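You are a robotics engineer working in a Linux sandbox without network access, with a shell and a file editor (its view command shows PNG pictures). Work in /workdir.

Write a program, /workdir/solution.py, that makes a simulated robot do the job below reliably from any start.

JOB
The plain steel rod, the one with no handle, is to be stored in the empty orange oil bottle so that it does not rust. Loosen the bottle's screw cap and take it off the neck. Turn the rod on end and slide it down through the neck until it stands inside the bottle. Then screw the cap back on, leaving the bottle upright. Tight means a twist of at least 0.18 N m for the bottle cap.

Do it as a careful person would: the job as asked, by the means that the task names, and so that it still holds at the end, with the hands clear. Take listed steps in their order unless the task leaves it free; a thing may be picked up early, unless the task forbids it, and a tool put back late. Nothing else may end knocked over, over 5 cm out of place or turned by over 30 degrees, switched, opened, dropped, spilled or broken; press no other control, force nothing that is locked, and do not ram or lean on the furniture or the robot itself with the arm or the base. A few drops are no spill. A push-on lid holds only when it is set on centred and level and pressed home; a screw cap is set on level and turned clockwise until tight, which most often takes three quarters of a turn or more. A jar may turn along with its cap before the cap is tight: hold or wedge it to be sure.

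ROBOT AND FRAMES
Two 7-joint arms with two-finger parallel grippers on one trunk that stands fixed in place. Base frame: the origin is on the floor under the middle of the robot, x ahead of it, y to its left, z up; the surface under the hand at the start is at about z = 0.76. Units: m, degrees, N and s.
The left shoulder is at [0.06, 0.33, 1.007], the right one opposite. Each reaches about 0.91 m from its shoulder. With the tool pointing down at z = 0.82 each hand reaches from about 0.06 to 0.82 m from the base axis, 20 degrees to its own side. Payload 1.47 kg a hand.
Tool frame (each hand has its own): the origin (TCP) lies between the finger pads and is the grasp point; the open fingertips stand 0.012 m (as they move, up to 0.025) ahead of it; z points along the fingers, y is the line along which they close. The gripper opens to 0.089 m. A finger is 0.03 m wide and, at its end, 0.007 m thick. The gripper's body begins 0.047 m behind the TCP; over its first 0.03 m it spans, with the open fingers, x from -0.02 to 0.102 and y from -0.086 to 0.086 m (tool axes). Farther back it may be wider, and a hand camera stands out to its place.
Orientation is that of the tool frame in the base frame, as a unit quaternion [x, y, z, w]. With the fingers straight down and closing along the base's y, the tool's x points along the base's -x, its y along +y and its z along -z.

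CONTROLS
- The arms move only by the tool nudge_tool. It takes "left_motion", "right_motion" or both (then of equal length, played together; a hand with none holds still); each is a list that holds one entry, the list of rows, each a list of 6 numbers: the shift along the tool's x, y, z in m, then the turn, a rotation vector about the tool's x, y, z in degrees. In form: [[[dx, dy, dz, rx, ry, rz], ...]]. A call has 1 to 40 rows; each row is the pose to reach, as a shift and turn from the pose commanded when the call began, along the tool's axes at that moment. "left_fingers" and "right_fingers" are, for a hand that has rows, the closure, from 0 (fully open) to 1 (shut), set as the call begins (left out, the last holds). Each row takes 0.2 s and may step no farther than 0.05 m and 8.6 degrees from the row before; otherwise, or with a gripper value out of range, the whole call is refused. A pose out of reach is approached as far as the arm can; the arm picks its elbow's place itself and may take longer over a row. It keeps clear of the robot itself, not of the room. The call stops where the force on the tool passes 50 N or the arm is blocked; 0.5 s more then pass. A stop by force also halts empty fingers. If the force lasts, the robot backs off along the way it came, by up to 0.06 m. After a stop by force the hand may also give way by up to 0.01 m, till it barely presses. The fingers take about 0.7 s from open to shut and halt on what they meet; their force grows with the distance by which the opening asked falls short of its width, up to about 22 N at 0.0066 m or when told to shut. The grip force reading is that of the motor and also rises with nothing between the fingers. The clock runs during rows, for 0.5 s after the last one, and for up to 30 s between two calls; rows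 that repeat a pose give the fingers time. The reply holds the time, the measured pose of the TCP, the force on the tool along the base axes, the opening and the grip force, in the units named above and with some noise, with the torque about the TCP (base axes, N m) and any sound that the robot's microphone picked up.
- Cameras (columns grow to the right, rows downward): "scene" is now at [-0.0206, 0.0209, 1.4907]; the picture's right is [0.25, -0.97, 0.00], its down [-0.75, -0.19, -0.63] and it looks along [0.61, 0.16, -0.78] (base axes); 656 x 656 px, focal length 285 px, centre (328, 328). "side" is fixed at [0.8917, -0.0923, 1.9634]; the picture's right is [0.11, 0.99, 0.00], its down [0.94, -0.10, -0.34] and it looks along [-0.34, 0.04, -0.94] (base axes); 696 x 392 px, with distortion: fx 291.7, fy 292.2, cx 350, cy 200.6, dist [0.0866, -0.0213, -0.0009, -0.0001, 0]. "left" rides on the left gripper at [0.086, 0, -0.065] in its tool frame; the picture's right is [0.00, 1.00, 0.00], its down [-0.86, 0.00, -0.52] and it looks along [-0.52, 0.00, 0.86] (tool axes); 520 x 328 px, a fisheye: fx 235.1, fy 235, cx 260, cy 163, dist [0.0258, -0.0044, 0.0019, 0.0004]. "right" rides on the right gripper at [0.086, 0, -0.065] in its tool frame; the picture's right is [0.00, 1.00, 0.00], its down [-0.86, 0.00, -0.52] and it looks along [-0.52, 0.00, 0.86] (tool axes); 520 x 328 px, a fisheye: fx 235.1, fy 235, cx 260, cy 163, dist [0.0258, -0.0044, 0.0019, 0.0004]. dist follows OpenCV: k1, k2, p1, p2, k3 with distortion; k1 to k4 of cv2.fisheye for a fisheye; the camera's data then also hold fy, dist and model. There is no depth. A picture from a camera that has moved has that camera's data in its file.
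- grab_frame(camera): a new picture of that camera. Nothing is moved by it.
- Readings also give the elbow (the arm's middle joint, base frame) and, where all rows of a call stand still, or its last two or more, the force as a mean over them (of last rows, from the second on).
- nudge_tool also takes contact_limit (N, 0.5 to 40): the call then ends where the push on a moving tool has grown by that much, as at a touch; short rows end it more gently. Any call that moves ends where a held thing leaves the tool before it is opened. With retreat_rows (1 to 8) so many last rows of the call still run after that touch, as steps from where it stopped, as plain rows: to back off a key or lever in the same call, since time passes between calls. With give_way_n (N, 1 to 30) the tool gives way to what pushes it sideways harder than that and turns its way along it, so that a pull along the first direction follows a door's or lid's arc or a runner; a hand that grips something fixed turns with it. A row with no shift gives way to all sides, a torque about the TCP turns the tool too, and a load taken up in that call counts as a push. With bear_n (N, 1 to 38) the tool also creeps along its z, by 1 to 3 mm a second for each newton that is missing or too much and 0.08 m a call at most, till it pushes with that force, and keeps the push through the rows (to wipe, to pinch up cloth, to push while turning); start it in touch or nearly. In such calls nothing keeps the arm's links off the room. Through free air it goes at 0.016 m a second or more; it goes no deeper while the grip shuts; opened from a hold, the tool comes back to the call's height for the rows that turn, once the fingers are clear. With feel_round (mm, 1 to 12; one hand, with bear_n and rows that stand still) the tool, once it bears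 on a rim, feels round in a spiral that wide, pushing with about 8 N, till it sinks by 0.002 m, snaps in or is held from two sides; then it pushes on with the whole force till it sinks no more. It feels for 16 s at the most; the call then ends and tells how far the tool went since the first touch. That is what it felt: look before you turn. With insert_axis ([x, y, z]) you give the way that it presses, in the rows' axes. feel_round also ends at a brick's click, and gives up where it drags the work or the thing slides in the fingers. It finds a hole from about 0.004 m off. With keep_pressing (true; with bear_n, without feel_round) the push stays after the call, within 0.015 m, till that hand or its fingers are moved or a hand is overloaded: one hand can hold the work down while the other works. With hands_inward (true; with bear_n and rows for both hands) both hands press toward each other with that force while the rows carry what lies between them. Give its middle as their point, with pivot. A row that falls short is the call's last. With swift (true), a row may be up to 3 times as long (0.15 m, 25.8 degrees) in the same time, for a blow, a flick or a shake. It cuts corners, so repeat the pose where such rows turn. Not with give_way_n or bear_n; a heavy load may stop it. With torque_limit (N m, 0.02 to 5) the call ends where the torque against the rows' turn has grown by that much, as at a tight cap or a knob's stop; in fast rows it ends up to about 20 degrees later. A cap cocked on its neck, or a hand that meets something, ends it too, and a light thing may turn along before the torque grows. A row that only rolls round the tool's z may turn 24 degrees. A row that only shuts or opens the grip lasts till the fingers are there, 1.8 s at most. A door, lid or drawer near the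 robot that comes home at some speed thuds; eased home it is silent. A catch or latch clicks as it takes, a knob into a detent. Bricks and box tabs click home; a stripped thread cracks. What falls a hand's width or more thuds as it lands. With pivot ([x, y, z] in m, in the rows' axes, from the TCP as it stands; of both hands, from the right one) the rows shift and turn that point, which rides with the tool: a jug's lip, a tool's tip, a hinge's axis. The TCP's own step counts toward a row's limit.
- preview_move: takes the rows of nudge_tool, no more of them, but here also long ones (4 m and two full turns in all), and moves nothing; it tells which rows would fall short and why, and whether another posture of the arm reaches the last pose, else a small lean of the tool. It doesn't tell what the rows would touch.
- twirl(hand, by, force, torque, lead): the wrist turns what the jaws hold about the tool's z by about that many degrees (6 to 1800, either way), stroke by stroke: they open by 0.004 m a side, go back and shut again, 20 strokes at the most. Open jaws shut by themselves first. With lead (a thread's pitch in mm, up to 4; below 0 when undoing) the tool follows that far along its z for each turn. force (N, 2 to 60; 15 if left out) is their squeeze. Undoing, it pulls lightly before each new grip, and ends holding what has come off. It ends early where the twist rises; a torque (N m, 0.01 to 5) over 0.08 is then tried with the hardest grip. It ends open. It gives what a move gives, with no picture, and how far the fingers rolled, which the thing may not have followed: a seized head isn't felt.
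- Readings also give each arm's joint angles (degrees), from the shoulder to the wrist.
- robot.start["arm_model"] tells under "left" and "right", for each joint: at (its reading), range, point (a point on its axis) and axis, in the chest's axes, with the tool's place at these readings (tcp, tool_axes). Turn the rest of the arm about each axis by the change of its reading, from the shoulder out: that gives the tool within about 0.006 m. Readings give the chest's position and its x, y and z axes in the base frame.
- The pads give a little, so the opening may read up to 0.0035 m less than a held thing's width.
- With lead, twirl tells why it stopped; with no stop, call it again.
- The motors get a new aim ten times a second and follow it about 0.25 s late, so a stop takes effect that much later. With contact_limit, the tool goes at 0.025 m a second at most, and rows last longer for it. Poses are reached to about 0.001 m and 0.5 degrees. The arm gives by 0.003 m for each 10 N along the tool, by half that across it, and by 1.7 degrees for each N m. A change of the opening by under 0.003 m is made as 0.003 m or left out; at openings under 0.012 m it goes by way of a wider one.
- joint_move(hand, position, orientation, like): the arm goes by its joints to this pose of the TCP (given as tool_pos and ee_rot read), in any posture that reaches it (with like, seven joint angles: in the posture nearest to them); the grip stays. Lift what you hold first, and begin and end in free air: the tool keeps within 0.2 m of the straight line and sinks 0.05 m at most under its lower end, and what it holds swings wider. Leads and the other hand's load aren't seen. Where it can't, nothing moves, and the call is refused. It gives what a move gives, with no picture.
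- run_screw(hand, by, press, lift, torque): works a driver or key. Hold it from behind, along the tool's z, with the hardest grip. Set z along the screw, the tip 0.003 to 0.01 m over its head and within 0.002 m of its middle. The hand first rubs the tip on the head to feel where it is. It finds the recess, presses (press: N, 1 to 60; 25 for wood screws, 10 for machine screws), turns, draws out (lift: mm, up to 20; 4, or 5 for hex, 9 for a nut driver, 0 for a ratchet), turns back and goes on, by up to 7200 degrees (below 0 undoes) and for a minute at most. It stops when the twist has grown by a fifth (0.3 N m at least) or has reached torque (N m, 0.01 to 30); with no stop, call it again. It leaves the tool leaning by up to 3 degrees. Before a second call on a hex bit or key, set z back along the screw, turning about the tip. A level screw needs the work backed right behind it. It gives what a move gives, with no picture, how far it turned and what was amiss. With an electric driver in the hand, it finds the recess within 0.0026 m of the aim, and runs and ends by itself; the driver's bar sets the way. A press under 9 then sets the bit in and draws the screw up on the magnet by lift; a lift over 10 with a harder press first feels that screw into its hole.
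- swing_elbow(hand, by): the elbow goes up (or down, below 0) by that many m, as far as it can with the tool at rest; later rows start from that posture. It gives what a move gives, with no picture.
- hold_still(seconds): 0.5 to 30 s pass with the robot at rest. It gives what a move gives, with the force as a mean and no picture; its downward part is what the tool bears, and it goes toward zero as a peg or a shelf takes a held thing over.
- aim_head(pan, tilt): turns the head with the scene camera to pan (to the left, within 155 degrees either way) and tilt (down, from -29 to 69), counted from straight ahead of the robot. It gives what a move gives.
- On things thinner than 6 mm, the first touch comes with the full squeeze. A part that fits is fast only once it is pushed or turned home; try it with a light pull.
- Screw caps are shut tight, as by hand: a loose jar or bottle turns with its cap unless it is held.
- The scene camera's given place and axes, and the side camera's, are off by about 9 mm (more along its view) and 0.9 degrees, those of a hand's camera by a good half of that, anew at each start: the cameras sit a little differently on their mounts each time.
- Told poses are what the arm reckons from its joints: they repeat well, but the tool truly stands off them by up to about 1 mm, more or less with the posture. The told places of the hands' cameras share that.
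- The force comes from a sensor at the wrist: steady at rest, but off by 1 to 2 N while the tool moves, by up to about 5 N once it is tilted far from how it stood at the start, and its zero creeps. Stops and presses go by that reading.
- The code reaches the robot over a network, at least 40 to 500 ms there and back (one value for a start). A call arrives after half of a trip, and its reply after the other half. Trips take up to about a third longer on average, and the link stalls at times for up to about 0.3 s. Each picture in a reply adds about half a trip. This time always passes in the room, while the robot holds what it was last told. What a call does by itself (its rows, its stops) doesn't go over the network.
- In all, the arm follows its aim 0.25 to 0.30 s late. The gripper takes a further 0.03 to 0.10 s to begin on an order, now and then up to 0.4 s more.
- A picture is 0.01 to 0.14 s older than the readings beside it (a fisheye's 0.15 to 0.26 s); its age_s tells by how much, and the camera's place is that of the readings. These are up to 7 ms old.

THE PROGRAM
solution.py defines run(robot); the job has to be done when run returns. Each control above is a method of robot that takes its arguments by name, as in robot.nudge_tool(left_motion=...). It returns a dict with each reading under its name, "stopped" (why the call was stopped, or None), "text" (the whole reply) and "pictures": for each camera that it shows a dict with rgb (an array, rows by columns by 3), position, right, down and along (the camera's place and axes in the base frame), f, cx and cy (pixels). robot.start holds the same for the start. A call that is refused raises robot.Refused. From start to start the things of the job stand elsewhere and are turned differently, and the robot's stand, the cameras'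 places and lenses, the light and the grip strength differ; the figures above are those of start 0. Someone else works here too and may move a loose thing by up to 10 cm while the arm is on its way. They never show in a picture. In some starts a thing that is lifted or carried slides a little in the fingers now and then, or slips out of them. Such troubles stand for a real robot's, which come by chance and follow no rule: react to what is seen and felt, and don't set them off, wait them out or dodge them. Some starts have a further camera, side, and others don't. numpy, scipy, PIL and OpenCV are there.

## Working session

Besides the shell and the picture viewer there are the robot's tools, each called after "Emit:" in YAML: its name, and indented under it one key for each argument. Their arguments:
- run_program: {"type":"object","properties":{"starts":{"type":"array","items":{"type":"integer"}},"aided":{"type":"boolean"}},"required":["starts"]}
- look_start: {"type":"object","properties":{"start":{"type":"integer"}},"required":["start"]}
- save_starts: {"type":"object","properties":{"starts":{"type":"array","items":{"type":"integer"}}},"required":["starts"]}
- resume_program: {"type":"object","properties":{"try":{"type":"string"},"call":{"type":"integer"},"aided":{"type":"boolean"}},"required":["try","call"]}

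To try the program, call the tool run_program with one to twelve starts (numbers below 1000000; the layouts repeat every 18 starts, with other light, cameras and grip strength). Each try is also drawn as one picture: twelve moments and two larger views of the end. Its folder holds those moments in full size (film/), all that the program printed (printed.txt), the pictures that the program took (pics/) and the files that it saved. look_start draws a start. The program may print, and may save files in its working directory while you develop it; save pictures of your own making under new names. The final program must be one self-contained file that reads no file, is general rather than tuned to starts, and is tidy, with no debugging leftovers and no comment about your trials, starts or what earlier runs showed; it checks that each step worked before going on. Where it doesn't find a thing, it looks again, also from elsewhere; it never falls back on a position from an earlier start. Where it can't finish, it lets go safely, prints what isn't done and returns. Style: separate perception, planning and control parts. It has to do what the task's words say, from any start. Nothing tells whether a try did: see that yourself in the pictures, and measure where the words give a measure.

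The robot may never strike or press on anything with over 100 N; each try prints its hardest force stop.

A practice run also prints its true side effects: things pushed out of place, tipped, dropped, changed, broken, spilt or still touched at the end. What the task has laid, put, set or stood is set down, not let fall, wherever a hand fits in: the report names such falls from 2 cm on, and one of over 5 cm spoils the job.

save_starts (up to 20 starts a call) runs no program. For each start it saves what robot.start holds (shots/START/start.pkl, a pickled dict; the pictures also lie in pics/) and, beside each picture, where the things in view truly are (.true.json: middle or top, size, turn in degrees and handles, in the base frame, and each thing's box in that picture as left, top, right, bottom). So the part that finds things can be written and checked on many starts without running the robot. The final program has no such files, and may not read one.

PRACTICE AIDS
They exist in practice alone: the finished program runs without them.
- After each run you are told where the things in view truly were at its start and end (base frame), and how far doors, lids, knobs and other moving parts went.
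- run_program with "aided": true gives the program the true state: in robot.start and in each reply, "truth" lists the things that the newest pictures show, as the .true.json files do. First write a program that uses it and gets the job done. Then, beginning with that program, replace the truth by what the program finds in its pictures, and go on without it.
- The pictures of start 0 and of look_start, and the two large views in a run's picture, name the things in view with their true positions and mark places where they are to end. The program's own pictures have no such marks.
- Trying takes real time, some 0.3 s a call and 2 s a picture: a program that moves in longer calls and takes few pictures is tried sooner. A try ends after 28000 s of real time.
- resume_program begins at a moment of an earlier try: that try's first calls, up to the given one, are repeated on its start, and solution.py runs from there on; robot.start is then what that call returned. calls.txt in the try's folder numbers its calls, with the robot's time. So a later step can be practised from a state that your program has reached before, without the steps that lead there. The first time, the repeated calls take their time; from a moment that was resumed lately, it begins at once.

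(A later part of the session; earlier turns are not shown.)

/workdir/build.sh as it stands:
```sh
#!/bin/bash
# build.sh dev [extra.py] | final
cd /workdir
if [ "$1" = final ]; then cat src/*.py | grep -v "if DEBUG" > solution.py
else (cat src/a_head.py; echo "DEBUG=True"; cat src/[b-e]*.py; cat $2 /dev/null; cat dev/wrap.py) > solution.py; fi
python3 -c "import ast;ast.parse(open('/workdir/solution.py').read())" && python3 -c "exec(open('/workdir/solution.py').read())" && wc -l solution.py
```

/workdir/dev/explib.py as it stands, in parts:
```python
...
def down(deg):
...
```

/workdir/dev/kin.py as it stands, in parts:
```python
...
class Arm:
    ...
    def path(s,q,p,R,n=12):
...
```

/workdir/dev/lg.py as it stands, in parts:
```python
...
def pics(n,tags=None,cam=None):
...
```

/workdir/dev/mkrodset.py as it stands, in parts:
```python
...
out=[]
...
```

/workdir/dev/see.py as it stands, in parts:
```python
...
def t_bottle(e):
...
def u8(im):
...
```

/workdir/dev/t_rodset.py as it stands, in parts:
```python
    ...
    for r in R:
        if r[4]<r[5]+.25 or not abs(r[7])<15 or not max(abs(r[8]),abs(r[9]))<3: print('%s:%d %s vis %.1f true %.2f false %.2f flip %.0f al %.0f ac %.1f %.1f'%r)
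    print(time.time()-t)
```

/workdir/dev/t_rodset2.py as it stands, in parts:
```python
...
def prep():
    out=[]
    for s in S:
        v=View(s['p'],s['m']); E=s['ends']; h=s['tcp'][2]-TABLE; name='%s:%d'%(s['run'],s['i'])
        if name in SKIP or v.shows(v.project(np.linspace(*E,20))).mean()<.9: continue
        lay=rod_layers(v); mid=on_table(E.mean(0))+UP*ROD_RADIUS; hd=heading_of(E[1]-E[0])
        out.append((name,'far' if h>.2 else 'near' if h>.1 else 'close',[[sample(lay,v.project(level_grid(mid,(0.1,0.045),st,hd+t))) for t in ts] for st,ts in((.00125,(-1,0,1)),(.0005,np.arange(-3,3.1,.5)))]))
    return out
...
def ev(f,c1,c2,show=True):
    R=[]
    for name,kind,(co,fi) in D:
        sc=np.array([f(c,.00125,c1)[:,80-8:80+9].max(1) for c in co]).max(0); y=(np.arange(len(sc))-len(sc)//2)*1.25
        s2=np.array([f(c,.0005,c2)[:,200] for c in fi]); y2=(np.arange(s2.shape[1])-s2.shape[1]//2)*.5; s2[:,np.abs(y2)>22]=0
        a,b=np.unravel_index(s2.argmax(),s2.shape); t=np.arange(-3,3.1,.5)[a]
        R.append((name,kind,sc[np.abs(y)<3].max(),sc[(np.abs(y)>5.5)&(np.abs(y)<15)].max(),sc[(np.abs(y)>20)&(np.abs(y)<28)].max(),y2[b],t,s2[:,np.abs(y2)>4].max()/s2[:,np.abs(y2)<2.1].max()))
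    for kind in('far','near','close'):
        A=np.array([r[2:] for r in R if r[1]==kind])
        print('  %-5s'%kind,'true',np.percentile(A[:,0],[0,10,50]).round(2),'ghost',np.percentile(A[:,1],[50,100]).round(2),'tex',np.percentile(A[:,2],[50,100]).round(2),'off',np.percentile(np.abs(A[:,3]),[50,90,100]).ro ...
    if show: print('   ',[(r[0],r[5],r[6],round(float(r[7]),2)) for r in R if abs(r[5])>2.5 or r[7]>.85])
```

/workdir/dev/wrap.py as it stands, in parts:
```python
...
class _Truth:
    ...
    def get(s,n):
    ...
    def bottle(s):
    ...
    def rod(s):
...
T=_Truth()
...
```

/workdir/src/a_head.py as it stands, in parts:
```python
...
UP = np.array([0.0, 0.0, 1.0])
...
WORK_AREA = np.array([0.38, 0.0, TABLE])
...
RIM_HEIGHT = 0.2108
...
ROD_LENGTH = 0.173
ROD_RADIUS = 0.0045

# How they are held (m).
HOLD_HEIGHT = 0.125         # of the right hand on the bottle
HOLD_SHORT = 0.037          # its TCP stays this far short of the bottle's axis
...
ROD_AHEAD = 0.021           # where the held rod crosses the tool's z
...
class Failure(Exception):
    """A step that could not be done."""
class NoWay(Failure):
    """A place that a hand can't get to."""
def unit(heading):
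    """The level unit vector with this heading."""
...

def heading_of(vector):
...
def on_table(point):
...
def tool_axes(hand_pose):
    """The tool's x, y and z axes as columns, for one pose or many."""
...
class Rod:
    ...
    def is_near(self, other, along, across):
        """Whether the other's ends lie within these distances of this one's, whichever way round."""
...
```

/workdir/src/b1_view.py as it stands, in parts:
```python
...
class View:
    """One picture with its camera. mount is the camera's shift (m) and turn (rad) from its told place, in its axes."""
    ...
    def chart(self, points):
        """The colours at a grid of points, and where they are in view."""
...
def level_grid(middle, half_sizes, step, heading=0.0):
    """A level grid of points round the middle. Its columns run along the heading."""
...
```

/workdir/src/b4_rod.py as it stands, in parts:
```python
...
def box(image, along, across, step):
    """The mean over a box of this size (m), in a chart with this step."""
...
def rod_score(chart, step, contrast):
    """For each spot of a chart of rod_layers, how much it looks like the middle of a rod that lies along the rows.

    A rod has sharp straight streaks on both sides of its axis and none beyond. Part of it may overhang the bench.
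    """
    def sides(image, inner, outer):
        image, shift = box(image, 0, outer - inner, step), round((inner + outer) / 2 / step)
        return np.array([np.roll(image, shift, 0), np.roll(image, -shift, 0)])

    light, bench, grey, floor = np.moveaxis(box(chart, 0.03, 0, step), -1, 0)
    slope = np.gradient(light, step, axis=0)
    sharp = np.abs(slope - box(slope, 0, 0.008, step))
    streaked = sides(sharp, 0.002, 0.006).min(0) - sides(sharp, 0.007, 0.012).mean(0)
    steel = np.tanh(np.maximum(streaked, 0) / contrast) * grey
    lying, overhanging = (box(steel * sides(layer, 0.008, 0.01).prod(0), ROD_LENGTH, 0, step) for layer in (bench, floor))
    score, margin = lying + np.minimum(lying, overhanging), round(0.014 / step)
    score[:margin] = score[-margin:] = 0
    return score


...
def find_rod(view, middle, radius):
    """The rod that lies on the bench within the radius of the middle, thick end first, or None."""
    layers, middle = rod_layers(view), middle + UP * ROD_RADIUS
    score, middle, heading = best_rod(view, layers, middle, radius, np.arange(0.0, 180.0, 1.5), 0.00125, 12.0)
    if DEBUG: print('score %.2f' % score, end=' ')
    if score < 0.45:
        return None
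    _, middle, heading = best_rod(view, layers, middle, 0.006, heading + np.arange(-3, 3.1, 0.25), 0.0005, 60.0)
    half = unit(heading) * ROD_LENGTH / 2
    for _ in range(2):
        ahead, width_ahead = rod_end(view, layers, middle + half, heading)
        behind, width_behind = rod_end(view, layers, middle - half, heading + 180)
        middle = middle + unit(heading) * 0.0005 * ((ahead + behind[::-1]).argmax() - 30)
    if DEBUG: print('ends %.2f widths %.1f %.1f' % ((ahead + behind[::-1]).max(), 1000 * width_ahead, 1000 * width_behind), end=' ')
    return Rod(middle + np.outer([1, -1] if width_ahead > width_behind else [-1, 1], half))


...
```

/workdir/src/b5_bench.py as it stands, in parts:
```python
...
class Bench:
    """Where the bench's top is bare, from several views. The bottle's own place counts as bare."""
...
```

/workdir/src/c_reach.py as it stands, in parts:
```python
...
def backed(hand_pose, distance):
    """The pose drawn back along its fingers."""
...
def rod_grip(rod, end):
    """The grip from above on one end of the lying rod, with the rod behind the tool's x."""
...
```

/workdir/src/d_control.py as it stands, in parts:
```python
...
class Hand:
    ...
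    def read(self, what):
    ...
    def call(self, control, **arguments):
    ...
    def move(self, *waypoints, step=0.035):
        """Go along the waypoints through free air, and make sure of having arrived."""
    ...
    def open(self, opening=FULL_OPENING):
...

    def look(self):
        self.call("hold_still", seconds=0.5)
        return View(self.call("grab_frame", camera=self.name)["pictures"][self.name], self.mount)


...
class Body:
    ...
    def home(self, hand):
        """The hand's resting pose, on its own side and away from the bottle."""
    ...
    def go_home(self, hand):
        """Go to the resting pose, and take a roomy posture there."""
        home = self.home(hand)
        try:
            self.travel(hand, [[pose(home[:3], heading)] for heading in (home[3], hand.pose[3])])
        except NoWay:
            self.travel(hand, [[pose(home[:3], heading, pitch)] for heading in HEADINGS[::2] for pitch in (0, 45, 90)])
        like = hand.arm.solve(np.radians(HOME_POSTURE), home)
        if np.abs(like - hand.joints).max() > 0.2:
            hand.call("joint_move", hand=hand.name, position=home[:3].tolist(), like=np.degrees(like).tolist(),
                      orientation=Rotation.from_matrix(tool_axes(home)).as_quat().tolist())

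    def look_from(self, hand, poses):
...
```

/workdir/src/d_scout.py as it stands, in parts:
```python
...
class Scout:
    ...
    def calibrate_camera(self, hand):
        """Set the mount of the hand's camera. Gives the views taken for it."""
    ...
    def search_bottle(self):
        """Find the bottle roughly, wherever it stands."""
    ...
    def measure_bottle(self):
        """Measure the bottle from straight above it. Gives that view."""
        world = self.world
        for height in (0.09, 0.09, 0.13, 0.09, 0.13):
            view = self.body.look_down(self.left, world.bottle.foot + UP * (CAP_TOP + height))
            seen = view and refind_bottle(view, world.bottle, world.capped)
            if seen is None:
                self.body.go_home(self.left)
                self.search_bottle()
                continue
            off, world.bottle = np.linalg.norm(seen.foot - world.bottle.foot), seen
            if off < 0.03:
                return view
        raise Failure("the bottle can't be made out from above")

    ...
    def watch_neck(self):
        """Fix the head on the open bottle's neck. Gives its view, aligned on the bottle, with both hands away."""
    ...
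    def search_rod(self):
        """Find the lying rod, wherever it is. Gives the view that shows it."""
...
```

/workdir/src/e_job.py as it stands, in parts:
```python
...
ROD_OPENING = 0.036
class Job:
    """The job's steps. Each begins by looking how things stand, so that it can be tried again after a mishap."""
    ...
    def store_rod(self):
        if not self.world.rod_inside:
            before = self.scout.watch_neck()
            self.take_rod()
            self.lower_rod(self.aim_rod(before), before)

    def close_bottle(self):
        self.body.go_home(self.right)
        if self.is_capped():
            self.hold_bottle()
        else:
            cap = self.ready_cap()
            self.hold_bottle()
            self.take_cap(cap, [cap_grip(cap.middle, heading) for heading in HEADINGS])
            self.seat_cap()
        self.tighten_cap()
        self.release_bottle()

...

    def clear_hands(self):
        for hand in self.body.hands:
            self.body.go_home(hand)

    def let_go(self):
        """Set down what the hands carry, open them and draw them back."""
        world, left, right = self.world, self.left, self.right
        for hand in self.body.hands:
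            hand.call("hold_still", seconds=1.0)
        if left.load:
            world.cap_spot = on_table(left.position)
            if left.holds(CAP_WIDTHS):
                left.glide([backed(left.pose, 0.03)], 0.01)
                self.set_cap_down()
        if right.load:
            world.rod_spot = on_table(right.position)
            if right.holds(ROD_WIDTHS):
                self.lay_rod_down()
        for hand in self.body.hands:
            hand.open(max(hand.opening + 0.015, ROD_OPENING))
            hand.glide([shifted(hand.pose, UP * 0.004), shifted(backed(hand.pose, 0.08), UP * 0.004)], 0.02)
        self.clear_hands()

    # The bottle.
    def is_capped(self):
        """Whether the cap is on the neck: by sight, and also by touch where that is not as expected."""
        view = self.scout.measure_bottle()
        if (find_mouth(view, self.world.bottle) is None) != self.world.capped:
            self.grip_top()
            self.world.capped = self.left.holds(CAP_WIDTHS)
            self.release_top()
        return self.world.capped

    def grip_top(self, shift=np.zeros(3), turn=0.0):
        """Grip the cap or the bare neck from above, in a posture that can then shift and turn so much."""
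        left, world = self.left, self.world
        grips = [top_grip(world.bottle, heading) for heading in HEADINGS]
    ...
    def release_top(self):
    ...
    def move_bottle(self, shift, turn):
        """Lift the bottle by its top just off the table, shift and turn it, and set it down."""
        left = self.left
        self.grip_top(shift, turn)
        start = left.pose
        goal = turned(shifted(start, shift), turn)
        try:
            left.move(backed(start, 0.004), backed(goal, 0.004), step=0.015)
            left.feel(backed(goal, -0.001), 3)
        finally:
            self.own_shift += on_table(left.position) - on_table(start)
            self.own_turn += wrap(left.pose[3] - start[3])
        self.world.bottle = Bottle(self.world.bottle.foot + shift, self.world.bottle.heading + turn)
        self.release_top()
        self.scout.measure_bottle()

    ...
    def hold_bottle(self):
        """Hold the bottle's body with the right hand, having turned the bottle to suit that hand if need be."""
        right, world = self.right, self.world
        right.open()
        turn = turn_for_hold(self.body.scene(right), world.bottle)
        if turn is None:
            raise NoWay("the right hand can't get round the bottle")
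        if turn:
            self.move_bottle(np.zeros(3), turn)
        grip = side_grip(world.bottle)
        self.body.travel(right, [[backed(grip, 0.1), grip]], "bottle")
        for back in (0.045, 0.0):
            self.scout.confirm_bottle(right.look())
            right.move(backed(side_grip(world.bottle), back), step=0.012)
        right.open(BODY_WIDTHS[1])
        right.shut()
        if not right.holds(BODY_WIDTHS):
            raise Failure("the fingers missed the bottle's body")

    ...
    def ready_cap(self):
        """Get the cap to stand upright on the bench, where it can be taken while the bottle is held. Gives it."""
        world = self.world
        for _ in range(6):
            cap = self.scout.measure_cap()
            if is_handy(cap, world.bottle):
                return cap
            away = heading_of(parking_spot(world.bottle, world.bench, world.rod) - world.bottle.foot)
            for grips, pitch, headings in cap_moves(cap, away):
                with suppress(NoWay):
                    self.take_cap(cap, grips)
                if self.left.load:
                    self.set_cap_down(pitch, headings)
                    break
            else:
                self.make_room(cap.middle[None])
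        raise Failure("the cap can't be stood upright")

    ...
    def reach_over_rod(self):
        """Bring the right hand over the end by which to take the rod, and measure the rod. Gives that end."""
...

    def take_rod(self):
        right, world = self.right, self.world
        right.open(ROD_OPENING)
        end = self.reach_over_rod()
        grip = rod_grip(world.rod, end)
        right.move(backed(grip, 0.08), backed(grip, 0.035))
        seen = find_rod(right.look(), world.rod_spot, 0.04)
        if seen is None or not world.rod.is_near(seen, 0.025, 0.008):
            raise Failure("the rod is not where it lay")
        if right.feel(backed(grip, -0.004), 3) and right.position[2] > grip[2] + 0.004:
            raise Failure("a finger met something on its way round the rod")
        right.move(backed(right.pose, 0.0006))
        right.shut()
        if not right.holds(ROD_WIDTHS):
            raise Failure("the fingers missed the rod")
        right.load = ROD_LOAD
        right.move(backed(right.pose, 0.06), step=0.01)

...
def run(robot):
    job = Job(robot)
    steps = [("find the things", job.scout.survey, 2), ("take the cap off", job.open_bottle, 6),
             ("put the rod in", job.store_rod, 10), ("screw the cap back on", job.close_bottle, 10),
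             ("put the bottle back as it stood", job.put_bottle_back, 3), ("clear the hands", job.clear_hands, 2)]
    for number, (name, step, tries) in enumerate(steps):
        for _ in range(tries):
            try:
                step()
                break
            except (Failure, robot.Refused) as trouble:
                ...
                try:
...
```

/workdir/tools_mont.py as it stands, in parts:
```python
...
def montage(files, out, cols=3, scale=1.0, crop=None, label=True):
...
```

View /workdir/v/a.png

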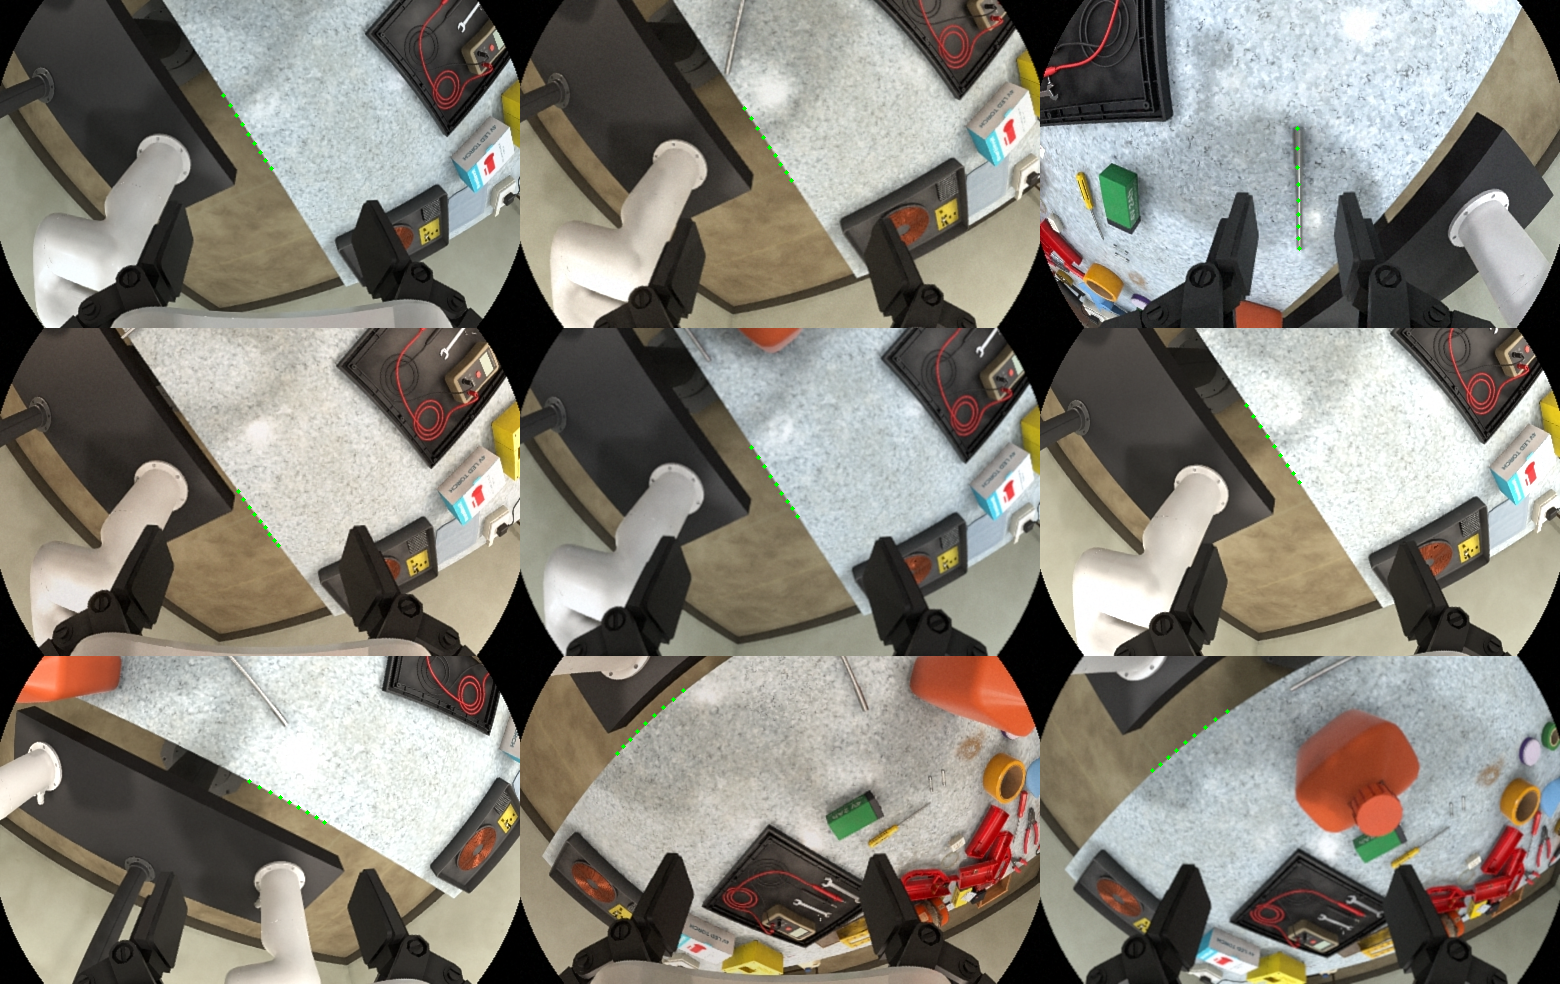

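```bash
cd /workdir && sed -i 's/np.arange(-3,3.1,.5)/np.arange(-3,3.1,.25)/g; s/s2\[:,np.abs(y2)>22\]=0/s2[:,np.abs(y2)>8]=0/' dev/t_rodset2.py && cat > /tmp/d.py <<'E'
import sys; sys.path.insert(0,'/workdir/dev')
from t_rodset2 import *
np.set_printoptions(legacy='1.25')
def mk(L,lo,hi,olo,ohi,bw,comb):
    def f(chart,step,contrast):
        def sides(image, inner, outer):
            image, shift = box(image, 0, outer - inner, step), round((inner + outer) / 2 / step)
            return np.array([np.roll(image, shift, 0), np.roll(image, -shift, 0)])
        light, bench, grey, floor = np.moveaxis(box(chart, L, 0, step), -1, 0)
        slope = np.gradient(light, step, axis=0)
        sharp = np.abs(slope - box(slope, 0, bw, step))
        s=sides(sharp, lo, hi); s=s.min(0) if comb==0 else np.sqrt(np.abs(s.prod(0)))
        streaked = s - sides(sharp, olo, ohi).mean(0)
        even=np.clip((0.45-np.ptp(sides(light,.008,.01),axis=0))/.2,0,1)
        steel = np.tanh(np.maximum(streaked, 0) / contrast) * grey*even
        on=sides(bench,.008,.01).prod(0)
        return np.minimum(box(steel,ROD_LENGTH,0,step),2*box(steel*on,ROD_LENGTH,0,step))
    return f
for a,c2 in [((.03,.002,.006,.007,.012,.008,0),60),((.02,.002,.006,.007,.012,.008,0),60),((.012,.002,.006,.007,.012,.008,0),60),((.02,.002,.006,.006,.011,.008,0),60),((.02,.002,.006,.006,.009,.008,0),60),((.02,.001,.0055,.0055,.009,.008,0),60),((.02,.001,.0055,.0055,.009,.008,0),25),((.02,.002,.006,.006,.009,.008,1),60),((.02,.002,.006,.006,.009,.005,0),30)]:
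    print(a,c2); ev(mk(*a),12,c2,False)
E
python3 /tmp/d.py
```

```text
(0.03, 0.002, 0.006, 0.007, 0.012, 0.008, 0) 60
  far   true [0.92 0.96 0.99] ghost [0.01 0.23] tex [0.04 0.12] off [0.5 1.  1.5] turn [0.5  0.75 1.  ] ratio [0.3  0.33 0.39]
  near  true [0.79 0.9  0.99] ghost [0.01 0.2 ] tex [0.07 0.16] off [0.5 1.2 2. ] turn [0.25 1.   2.  ] ratio [0.28 0.37 0.57]
  close true [0.52 0.68 0.9 ] ghost [0.04 0.13] tex [0.04 0.11] off [0.5 1.1 2. ] turn [0.25 1.25 1.75] ratio [0.3  0.5  0.59]
(0.02, 0.002, 0.006, 0.007, 0.012, 0.008, 0) 60
  far   true [0.93 0.96 0.99] ghost [0.01 0.24] tex [0.05 0.12] off [0.5 1.  1.5] turn [0.5  0.75 1.  ] ratio [0.32 0.35 0.39]
  near  true [0.76 0.9  1.  ] ghost [0.02 0.2 ] tex [0.08 0.22] off [0.5 1.2 2. ] turn [0.5 1.  2. ] ratio [0.29 0.38 0.62]
  close true [0.44 0.66 0.88] ghost [0.05 0.14] tex [0.06 0.11] off [0.5 1.1 2. ] turn [0.25 1.25 1.75] ratio [0.32 0.48 0.63]
(0.012, 0.002, 0.006, 0.007, 0.012, 0.008, 0) 60
  far   true [0.89 0.94 0.98] ghost [0.02 0.24] tex [0.06 0.12] off [0.5 1.  1.5] turn [0.5  0.75 1.  ] ratio [0.33 0.36 0.4 ]
  near  true [0.69 0.86 0.99] ghost [0.03 0.18] tex [0.09 0.2 ] off [0.5 1.2 2. ] turn [0.5 1.  2. ] ratio [0.3  0.39 0.65]
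  close true [0.37 0.65 0.87] ghost [0.06 0.15] tex [0.06 0.1 ] off [0.5 1.1 2. ] turn [0.25 1.05 1.75] ratio [0.32 0.48 0.68]
(0.02, 0.002, 0.006, 0.006, 0.011, 0.008, 0) 60
  far   true [0.92 0.94 0.98] ghost [0.01 0.25] tex [0.05 0.14] off [0.5 1.  1.5] turn [0.5  0.75 1.  ] ratio [0.3  0.33 0.36]
  near  true [0.74 0.87 0.99] ghost [0.01 0.2 ] tex [0.09 0.23] off [0.5 1.2 2.5] turn [0.25 1.   2.  ] ratio [0.26 0.36 0.64]
  close true [0.41 0.61 0.88] ghost [0.03 0.14] tex [0.05 0.12] off [0.5 1.1 2. ] turn [0.25 1.   1.75] ratio [0.29 0.47 0.62]
(0.02, 0.002, 0.006, 0.006, 0.009, 0.008, 0) 60
  far   true [0.84 0.9  0.96] ghost [0.01 0.17] tex [0.05 0.11] off [0.5 1.  1.5] turn [0.25 0.75 1.  ] ratio [0.26 0.3  0.33]
  near  true [0.71 0.84 0.99] ghost [0.02 0.19] tex [0.08 0.19] off [0.5 1.2 2. ] turn [0.5  0.85 1.5 ] ratio [0.24 0.32 0.67]
  close true [0.32 0.52 0.86] ghost [0.03 0.15] tex [0.05 0.13] off [0.5 1.5 2. ] turn [0.5  1.   1.75] ratio [0.27 0.4  0.61]
(0.02, 0.001, 0.0055, 0.0055, 0.009, 0.008, 0) 60
  far   true [0.84 0.9  0.96] ghost [0.01 0.17] tex [0.05 0.11] off [0.5 1.2 2. ] turn [0.5   0.825 1.25 ] ratio [0.29 0.34 0.47]
  near  true [0.71 0.84 0.99] ghost [0.02 0.19] tex [0.08 0.19] off [0.5 1.7 3. ] turn [0.5  1.5  2.25] ratio [0.28 0.36 0.71]
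  close true [0.32 0.52 0.86] ghost [0.03 0.15] tex [0.05 0.13] off [0.5 1.6 3.5] turn [0.25 1.25 3.  ] ratio [0.3  0.46 1.08]
(0.02, 0.001, 0.0055, 0.0055, 0.009, 0.008, 0) 25
  far   true [0.84 0.9  0.96] ghost [0.01 0.17] tex [0.05 0.11] off [0.5 1.2 2. ] turn [0.5  1.   1.25] ratio [0.32 0.38 0.48]
  near  true [0.71 0.84 0.99] ghost [0.02 0.19] tex [0.08 0.19] off [0.5 1.7 3. ] turn [0.5 1.5 2.5] ratio [0.32 0.41 0.67]
  close true [0.32 0.52 0.86] ghost [0.03 0.15] tex [0.05 0.13] off [0.5 2.  3.5] turn [0.25 1.25 3.  ] ratio [0.33 0.47 1.07]
(0.02, 0.002, 0.006, 0.006, 0.009, 0.008, 1) 60
  far   true [0.92 0.94 0.98] ghost [0.07 0.25] tex [0.08 0.17] off [0.5 1.  2. ] turn [0.25  0.575 1.   ] ratio [0.35 0.41 0.6 ]
  near  true [0.83 0.95 1.  ] ghost [0.07 0.39] tex [0.15 0.28] off [0.5 1.  1.5] turn [0.25 0.75 1.25] ratio [0.36 0.48 0.64]
  close true [0.56 0.81 0.94] ghost [0.12 0.44] tex [0.08 0.15] off [0.5 1.5 2.5] turn [0.25 1.05 2.25] ratio [0.36 0.52 0.71]
(0.02, 0.002, 0.006, 0.006, 0.009, 0.005, 0) 30
  far   true [0.76 0.82 0.9 ] ghost [0.  0.1] tex [0.03 0.08] off [0.5 1.  1.5] turn [0.5  0.75 1.5 ] ratio [0.26 0.31 0.35]
  near  true [0.58 0.81 0.96] ghost [0.01 0.17] tex [0.07 0.17] off [0.5 1.5 2. ] turn [0.25 1.   2.  ] ratio [0.27 0.34 0.71]
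  close true [0.36 0.62 0.82] ghost [0.02 0.14] tex [0.04 0.07] off [0.5 1.1 2. ] turn [0.25 1.05 1.25] ratio [0.28 0.4  0.46]
```

```bash
cd /workdir && python3 - <<'E'
s=open('src/b4_rod.py').read()
a=s.index('    light, bench, grey, floor ='); b=s.index('    score[:margin]')
s=s[:a]+'''    light, bench, grey, _ = np.moveaxis(box(chart, 0.03, 0, step), -1, 0)
    slope = np.gradient(light, step, axis=0)
    sharp = np.abs(slope - box(slope, 0, 0.008, step))
    streaked = sides(sharp, 0.002, 0.006).min(0) - sides(sharp, 0.007, 0.012).mean(0)
    alike = np.clip((0.45 - np.ptp(sides(light, 0.008, 0.01), axis=0)) / 0.2, 0, 1)
    steel = np.tanh(np.maximum(streaked, 0) / contrast) * grey * alike
    lying = steel * sides(bench, 0.008, 0.01).prod(0)
    score, margin = np.minimum(box(steel, ROD_LENGTH, 0, step), 2 * box(lying, ROD_LENGTH, 0, step)), round(0.014 / step)
'''+s[b:]
s=s.replace("A rod has sharp straight streaks on both sides of its axis and none beyond. Part of it may overhang the bench.","A rod has sharp straight streaks on both sides of its axis, and beyond them smooth ground that is alike on both\n    sides. Up to half of it may reach out over the bench's edge.")
open('src/b4_rod.py','w').write(s)
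E
python3 dev/t_rodset.py
```

```text
far 48 true [0.39 0.75 0.98] false [0.25 0.32 0.36] flips 10.0 along [ 0.9 15.3 83.3] across [0.9 1.9 2.7]
near 39 true [0.13 0.83 0.99] false [0.29 0.35 0.42] flips 3.0 along [0.7 1.5 6.2] across [1.  2.9 3.6]
close 34 true [0.13 0.41 0.89] false [0.26 0.32 0.37] flips 9.0 along [ 2.   6.5 12.4] across [1.  2.3 3.3]
12_10:43 far vis 0.0 true 0.00 false 0.15 flip nan al nan ac nan nan
12_10:46 far vis 0.3 true 0.39 false 0.30 flip nan al nan ac nan nan
12_11:44 far vis 0.7 true 0.67 false 0.27 flip 1 al -42 ac 0.7 -0.8
12_2:46 far vis 0.1 true 0.00 false 0.32 flip nan al nan ac nan nan
12_2:53 near vis 1.0 true 0.81 false 0.32 flip 0 al -6 ac -0.1 -3.2
12_2:56 close vis 1.0 true 0.13 false 0.20 flip nan al nan ac nan nan
12_2:61 near vis 1.0 true 0.36 false 0.25 flip nan al nan ac nan nan
12_5:56 close vis 1.0 true 0.37 false 0.26 flip nan al nan ac nan nan
12_5:61 near vis 1.0 true 0.13 false 0.20 flip nan al nan ac nan nan
12_7:46 far vis 0.3 true 0.41 false 0.15 flip nan al nan ac nan nan
12_7:65 close vis 1.0 true 0.53 false 0.20 flip 0 al -12 ac -0.3 -3.3
12_8:64 near vis 1.0 true 0.94 false 0.31 flip 1 al -2 ac 3.6 -0.2
12_9:47 far vis 0.0 true 0.02 false 0.15 flip nan al nan ac nan nan
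12_9:51 far vis 0.8 true 0.87 false 0.32 flip 1 al -28 ac -1.8 -1.1
12_9:55 near vis 1.0 true 0.83 false 0.33 flip 0 al 0 ac -1.1 -3.4
14_3:151 close vis 1.0 true 0.10 false 0.19 flip nan al nan ac nan nan
14_3:176 near vis 1.0 true 1.00 false 0.32 flip 0 al -1 ac 3.0 0.0
15_2:42 far vis 0.5 true 0.59 false 0.31 flip 1 al -83 ac -1.5 -0.8
15_2:110 far vis 0.8 true 0.93 false 0.31 flip 0 al -18 ac 0.3 -0.4
16_4:155 close vis 1.0 true 0.22 false 0.18 flip nan al nan ac nan nan
16_5:104 close vis 1.0 true 0.36 false 0.29 flip nan al nan ac nan nan
16_7:41 far vis 0.6 true 0.60 false 0.21 flip 0 al 70 ac 0.3 -2.0
173.4058380126953
```

```bash
cd /workdir && python3 - <<'E'
def sub(f,a,b):
    s=open(f).read(); assert s.count(a)==1,(f,a,s.count(a)); open(f,'w').write(s.replace(a,b))
sub('src/b4_rod.py','if score < 0.45:','if score < 0.5:')
sub('src/d_control.py','''            hand.call("joint_move", hand=hand.name, position=home[:3].tolist(), like=np.degrees(like).tolist(),
                      orientation=Rotation.from_matrix(tool_axes(home)).as_quat().tolist())
''','''            with suppress(self.robot.Refused):
                hand.call("joint_move", hand=hand.name, position=home[:3].tolist(), like=np.degrees(like).tolist(),
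                          orientation=Rotation.from_matrix(tool_axes(home)).as_quat().tolist())

    def clear_hands(self):
        """Send both hands home; one that is hemmed in by the other goes last."""
        try:
            self.go_home(self.right)
        except NoWay:
            self.go_home(self.left)
            self.go_home(self.right)
        else:
            self.go_home(self.left)
''')
sub('src/d_control.py','''    def look(self):
''','''    def lift_force(self):
        """The upward force on the tool at rest, off by the sensor's zero."""
        self.call("hold_still", seconds=1.5)
        return self.read("contact_force")[2]

    def look(self):
''')
sub('src/d_scout.py','''        for hand in self.body.hands:
            self.body.go_home(hand)
        self.search_bottle()
        views = self.calibrate_camera(self.left) + self.calibrate_camera(self.right)
        views += [self.search_rod(), self.measure_bottle()]
        self.world.bench = Bench(views, self.world.bottle)
''','''        self.body.clear_hands()
        self.search_bottle()
        views = self.calibrate_camera(self.left) + self.calibrate_camera(self.right) + [self.search_rod()]
        self.body.go_home(self.right)
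        self.world.bench = Bench(views + [self.measure_bottle()], self.world.bottle)
''')
sub('src/d_scout.py','''                self.body.go_home(self.left)
                self.search_bottle()''','''                self.body.clear_hands()
                self.search_bottle()''')
sub('src/d_scout.py','''        for hand in self.body.hands:
            self.body.go_home(hand)
        self.body.aim_head''','''        self.body.clear_hands()
        self.body.aim_head''')
sub('src/e_job.py','''    def clear_hands(self):
        for hand in self.body.hands:
            self.body.go_home(hand)

''','')
sub('src/e_job.py','''        self.clear_hands()
''','''        self.body.clear_hands()
''')
sub('src/e_job.py','job.clear_hands','job.body.clear_hands')
sub('src/e_job.py','''        if not self.world.rod_inside:
            before = self.scout.watch_neck()
''','''        world = self.world
        if not world.rod_inside and np.linalg.norm(world.rod_spot - world.bottle.foot) < 0.06:
            self.scout.measure_bottle()
            world.rod_inside = self.move_bottle(np.zeros(3), 0.0) > BOTTLE_WEIGHT + ROD_WEIGHT / 2
        if not world.rod_inside:
            before = self.scout.watch_neck()
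''')
sub('src/e_job.py','''shift and turn it, and set it down."""''','''shift and turn it, and set it down. Gives its weight."""''')
sub('src/e_job.py','''            left.move(backed(start, 0.004), backed(goal, 0.004), step=0.015)
''','''            left.move(backed(start, 0.004), backed(goal, 0.004), step=0.015)
            laden = left.lift_force()
''')
sub('src/e_job.py','''        self.release_top()
        self.scout.measure_bottle()

    def make_room''','''        self.release_top()
        weight = left.lift_force() - laden
        self.scout.measure_bottle()
        return weight

    def make_room''')
sub('src/e_job.py','''        if turn is None:
            raise NoWay("the right hand can't get round the bottle")
''','''        if turn is None:
            self.make_room(world.bottle.foot[None] + 0.07 * unit(heading_of(world.bottle.foot - WORK_AREA)))
            raise NoWay("the bottle stood where the right hand could not get round it")
''')
sub('src/e_job.py','''    def take_rod(self):
        right, world = self.right, self.world
        right.open(ROD_OPENING)
        end = self.reach_over_rod()
        grip = rod_grip(world.rod, end)
        right.move(backed(grip, 0.08), backed(grip, 0.035))
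        seen = find_rod(right.look(), world.rod_spot, 0.04)
        if seen is None or not world.rod.is_near(seen, 0.025, 0.008):
            raise Failure("the rod is not where it lay")
        if right.feel''','''    def approach_rod(self):
        """Bring the open fingers just over the rod's end, and make sure that it still lies there. Gives the grip."""
        right, world, doubted = self.right, self.world, None
        for _ in range(4):
            end = self.reach_over_rod()
            grip = rod_grip(world.rod, end)
            right.move(backed(grip, 0.08), backed(grip, 0.035))
            seen = find_rod(right.look(), world.rod_spot, 0.04)
            if seen and world.rod.is_near(seen, 0.02, 0.008) or doubted and world.rod.is_near(doubted, 0.01, 0.006):
                return grip
            doubted = world.rod
            right.move(backed(grip, 0.12))
        raise Failure("the rod is not where it lay")

    def take_rod(self):
        right = self.right
        right.open(ROD_OPENING)
        grip = self.approach_rod()
        if right.feel''')
sub('src/a_head.py','''ROD_RADIUS = 0.0045
''','''ROD_RADIUS = 0.0045
BOTTLE_WEIGHT = 0.4         # N
ROD_WEIGHT = 0.65
''')
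E
grep -n "move_bottle\|close_bottle\|lower_rod\|store_rod" runs/016_start6/log.txt | cut -c1-100
cat > /tmp/x.py <<'E'

def run(robot):
    job=Job(robot); b=T.bottle(); job.world.bottle=b; job.world.capped=False
    job.body.clear_hands(); job.scout.calibrate_camera(job.left); job.scout.measure_bottle()
    for k in range(3): print('weight',job.move_bottle(np.zeros(3),0.0),[e['left_contact_force'] for e in T.log if e['call']=='hold_still'][-3:])
E
./build.sh dev /tmp/x.py; head -5 runs/016_start6/calls.txt | cut -c1-200
```

```text
12:[108] #51 move_bottle
39:[236] #99 store_rod
59:[317] #130 lower_rod
65:[340] #137 close_bottle
103:[508] #197 move_bottle
1765 solution.py
1 4.6 s nudge_tool
2 6.8 s joint_move
3 9.7 s nudge_tool
4 12.2 s joint_move
5 13.7 s aim_head
```

Emit:
resume_program:
  try: "016_start6"
  call: 99
  aided: true

```text
start 6: the program ran to its end; ended at 376 s after 74 calls; force stops 0; side effects: none; picture: runs/017_start6/film.png
truly, at the start (base frame, m): oil bottle middle [0.473, -0.034, 0.865], turned -1.0 degrees; steel rod middle [0.389, -0.257, 0.765], turned 107.0 degrees; tool stand middle [1.006, -0.199, 0.786], turned 90.0 degrees; bottle cap middle [0.473, -0.034, 0.964], turned -1.0 degrees; green battery middle [0.63, -0.048, 0.775], turned 95.0 degrees; black meter lead middle [0.699, -0.266, 0.773]
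truly, at the end (base frame, m): oil bottle middle [0.474, -0.033, 0.865], turned -51.0 degrees; steel rod middle [0.389, -0.257, 0.765], turned 107.0 degrees; tool stand middle [1.006, -0.199, 0.786], turned 90.0 degrees; green battery middle [0.63, -0.048, 0.775], turned 95.0 degrees; bottle cap middle [0.42, 0.157, 0.77], turned -140.0 degrees; yellow screwdriver middle [0.7, 0.027, 0.767], turned 102.0 degrees; glass fuse middle [0.65, 0.139, 0.763], turned 175.0 degrees; black meter lead middle [0.699, -0.266, 0.773]; screw middle [0.775, -0.174, 0.768], turned -60.0 degrees
truly, parts that move: meter power key slides from 0 (shut) to 2 (open) mm: -0 at the start, -0 to -0 on the way, -0 at the end
weight 1.0 [[0.1, 0.4, -1.7], [-0.3, 0.6, -0.7], [0.1, 0.2, -0.9]]
weight 1.3 [[0.1, 0.3, -1.3], [-0.5, 0.5, 0.0], [-0.4, 0.1, -0.4]]
weight 0.8 [[-0.1, 0.2, -1.1], [-0.3, 0.5, -0.3], [-0.2, 0.6, -0.5]]
```

Emit:
resume_program:
  try: "016_start6"
  call: 137
  aided: true

```text
start 6: the program ran to its end; ended at 473 s after 72 calls; force stops 0; side effects: none; picture: runs/018_start6/film.png
truly, at the start (base frame, m): oil bottle middle [0.473, -0.034, 0.865], turned -1.0 degrees; steel rod middle [0.389, -0.257, 0.765], turned 107.0 degrees; tool stand middle [1.006, -0.199, 0.786], turned 90.0 degrees; bottle cap middle [0.473, -0.034, 0.964], turned -1.0 degrees; green battery middle [0.63, -0.048, 0.775], turned 95.0 degrees; black meter lead middle [0.699, -0.266, 0.773]
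truly, at the end (base frame, m): oil bottle middle [0.474, -0.034, 0.865], turned -51.0 degrees; steel rod middle [0.469, -0.022, 0.85], turned -57.0 degrees; tool stand middle [1.006, -0.199, 0.786], turned 90.0 degrees; green battery middle [0.63, -0.048, 0.775], turned 95.0 degrees; bottle cap middle [0.42, 0.157, 0.77], turned -140.0 degrees; yellow screwdriver middle [0.7, 0.027, 0.767], turned 102.0 degrees; glass fuse middle [0.65, 0.139, 0.763], turned 175.0 degrees; black meter lead middle [0.699, -0.266, 0.773]
truly, parts that move: meter power key slides from 0 (shut) to 2 (open) mm: -0 at the start, -0 to -0 on the way, -0 at the end
weight 0.9999999999999999 [[-0.2, 0.4, -1.4], [-0.1, 0.6, -0.4], [0.2, 0.3, -0.7]]
weight 1.2 [[0.1, 0.8, -1.9], [0.0, 0.5, -0.7], [-0.4, 0.4, -0.6]]
weight 1.2999999999999998 [[-0.1, 0.5, -1.7], [-0.6, 0.4, -0.4], [0.0, 0.4, -0.6]]
```

```bash
cd /workdir && cat > /tmp/d.py <<'E'
import sys; sys.path.insert(0,'/workdir/dev')
from see import *
ims=[]
for r in ['14_3','15_0','15_2','15_4','15_5','16_5','16_6','17_6','18_6']:
    n=[0,0]
    for e,p in pics(r,['measure_bottle','seat_cap'],['left']):
        if 'steel rod' not in e['truth']: continue
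        inside=e['truth']['steel rod']['centre'][2]>.8; c=e['truth'].get('bottle cap',{}).get('centre',[0,0,0])
        if c[2]>.95 and c[2]<.97 or n[inside]>=(3 if inside else 1): continue
        n[inside]+=1
        v=View(p); b=t_bottle(e); g=level_grid(b.foot+UP*RIM_HEIGHT,(.02,.02),.00022)
        im=u8(v.chart(g)[0]*1.6); cv2.putText(im,'%s:%d %s'%(r,e['i'],'IN' if inside else ''),(3,12),0,0.45,(0,255,255),1); ims.append(im)
montage(ims,'/workdir/v/a.png',8)
E
python3 /tmp/d.py; grep -h "left the tool" -A1 runs/01[4-6]*/log.txt | grep FAIL | cut -c1-60
```

```text
[543] FAIL in seat_cap the left hand did not get where it wa
[267] FAIL in aim_rod the right hand did not get where it wa
[327] FAIL in take_rod the right hand did not get where it w
[478] FAIL in seat_cap the left hand did not get where it wa
[274] FAIL in aim_rod the right hand did not get where it wa
[227] FAIL in take_rod the right hand did not get where it w
[401] FAIL in seat_cap the left hand did not get where it wa
[502] FAIL in set_cap_down the left hand did not get where i
[573] FAIL in set_cap_down the left hand did not get where i
[257] FAIL in take_rod what the right hand held has slipped 
[376] FAIL in take_rod what the right hand held has slipped 
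```

View /workdir/v/a.png

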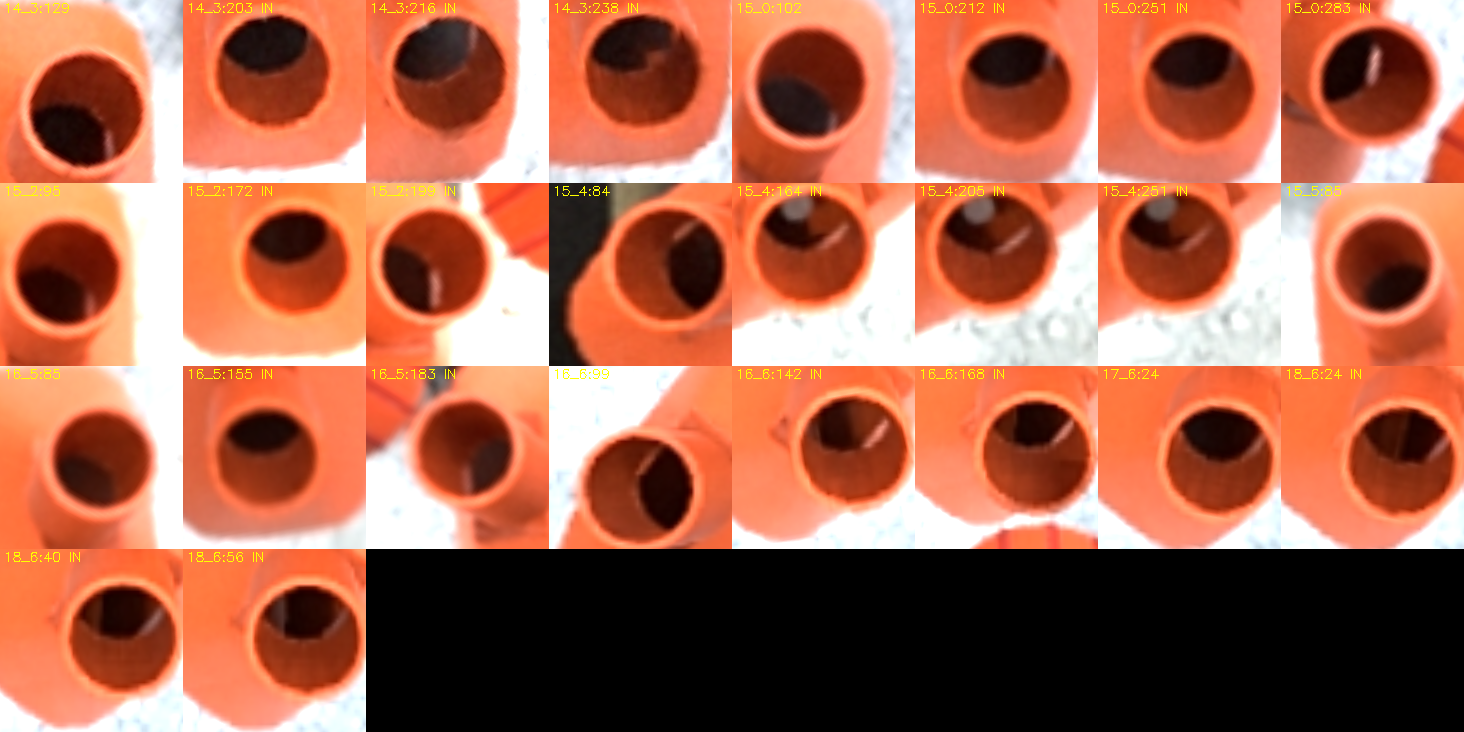

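```bash
cd /workdir && cat > dev/sub.py <<'E'
def sub(f,a,b):
    f='/workdir/src/'+f; s=open(f).read(); assert s.count(a)==1,(f,a,s.count(a)); open(f,'w').write(s.replace(a,b))
E
python3 - <<'E'
import sys; sys.path.insert(0,'dev')
from sub import sub
sub('d_control.py','''    def lift_force(self):
        """The upward force on the tool at rest, off by the sensor's zero."""
        self.call("hold_still", seconds=1.5)
        return self.read("contact_force")[2]

''','')
sub('e_job.py','''        if not world.rod_inside and np.linalg.norm(world.rod_spot - world.bottle.foot) < 0.06:
            self.scout.measure_bottle()
            world.rod_inside = self.move_bottle(np.zeros(3), 0.0) > BOTTLE_WEIGHT + ROD_WEIGHT / 2
''','''        if not world.rod_inside and np.linalg.norm(world.rod_spot - world.bottle.foot) < 0.025:
            try:
                self.scout.search_rod()
            except Failure:
                print("The rod slipped over the mouth and is nowhere on the bench, so it is taken to have dropped in.")
                world.rod_inside = True
''')
sub('e_job.py',' Gives its weight."""','"""')
sub('e_job.py','''            laden = left.lift_force()
''','')
sub('e_job.py','''        weight = left.lift_force() - laden
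        self.scout.measure_bottle()
        return weight
''','''        self.scout.measure_bottle()
''')
sub('e_job.py','world.rod_spot = on_table(right.position)','world.rod_spot = on_table(backed(right.pose, -ROD_AHEAD))')
sub('a_head.py','''BOTTLE_WEIGHT = 0.4         # N
ROD_WEIGHT = 0.65
''','')
E
./build.sh dev
```

```text
1753 solution.py
```

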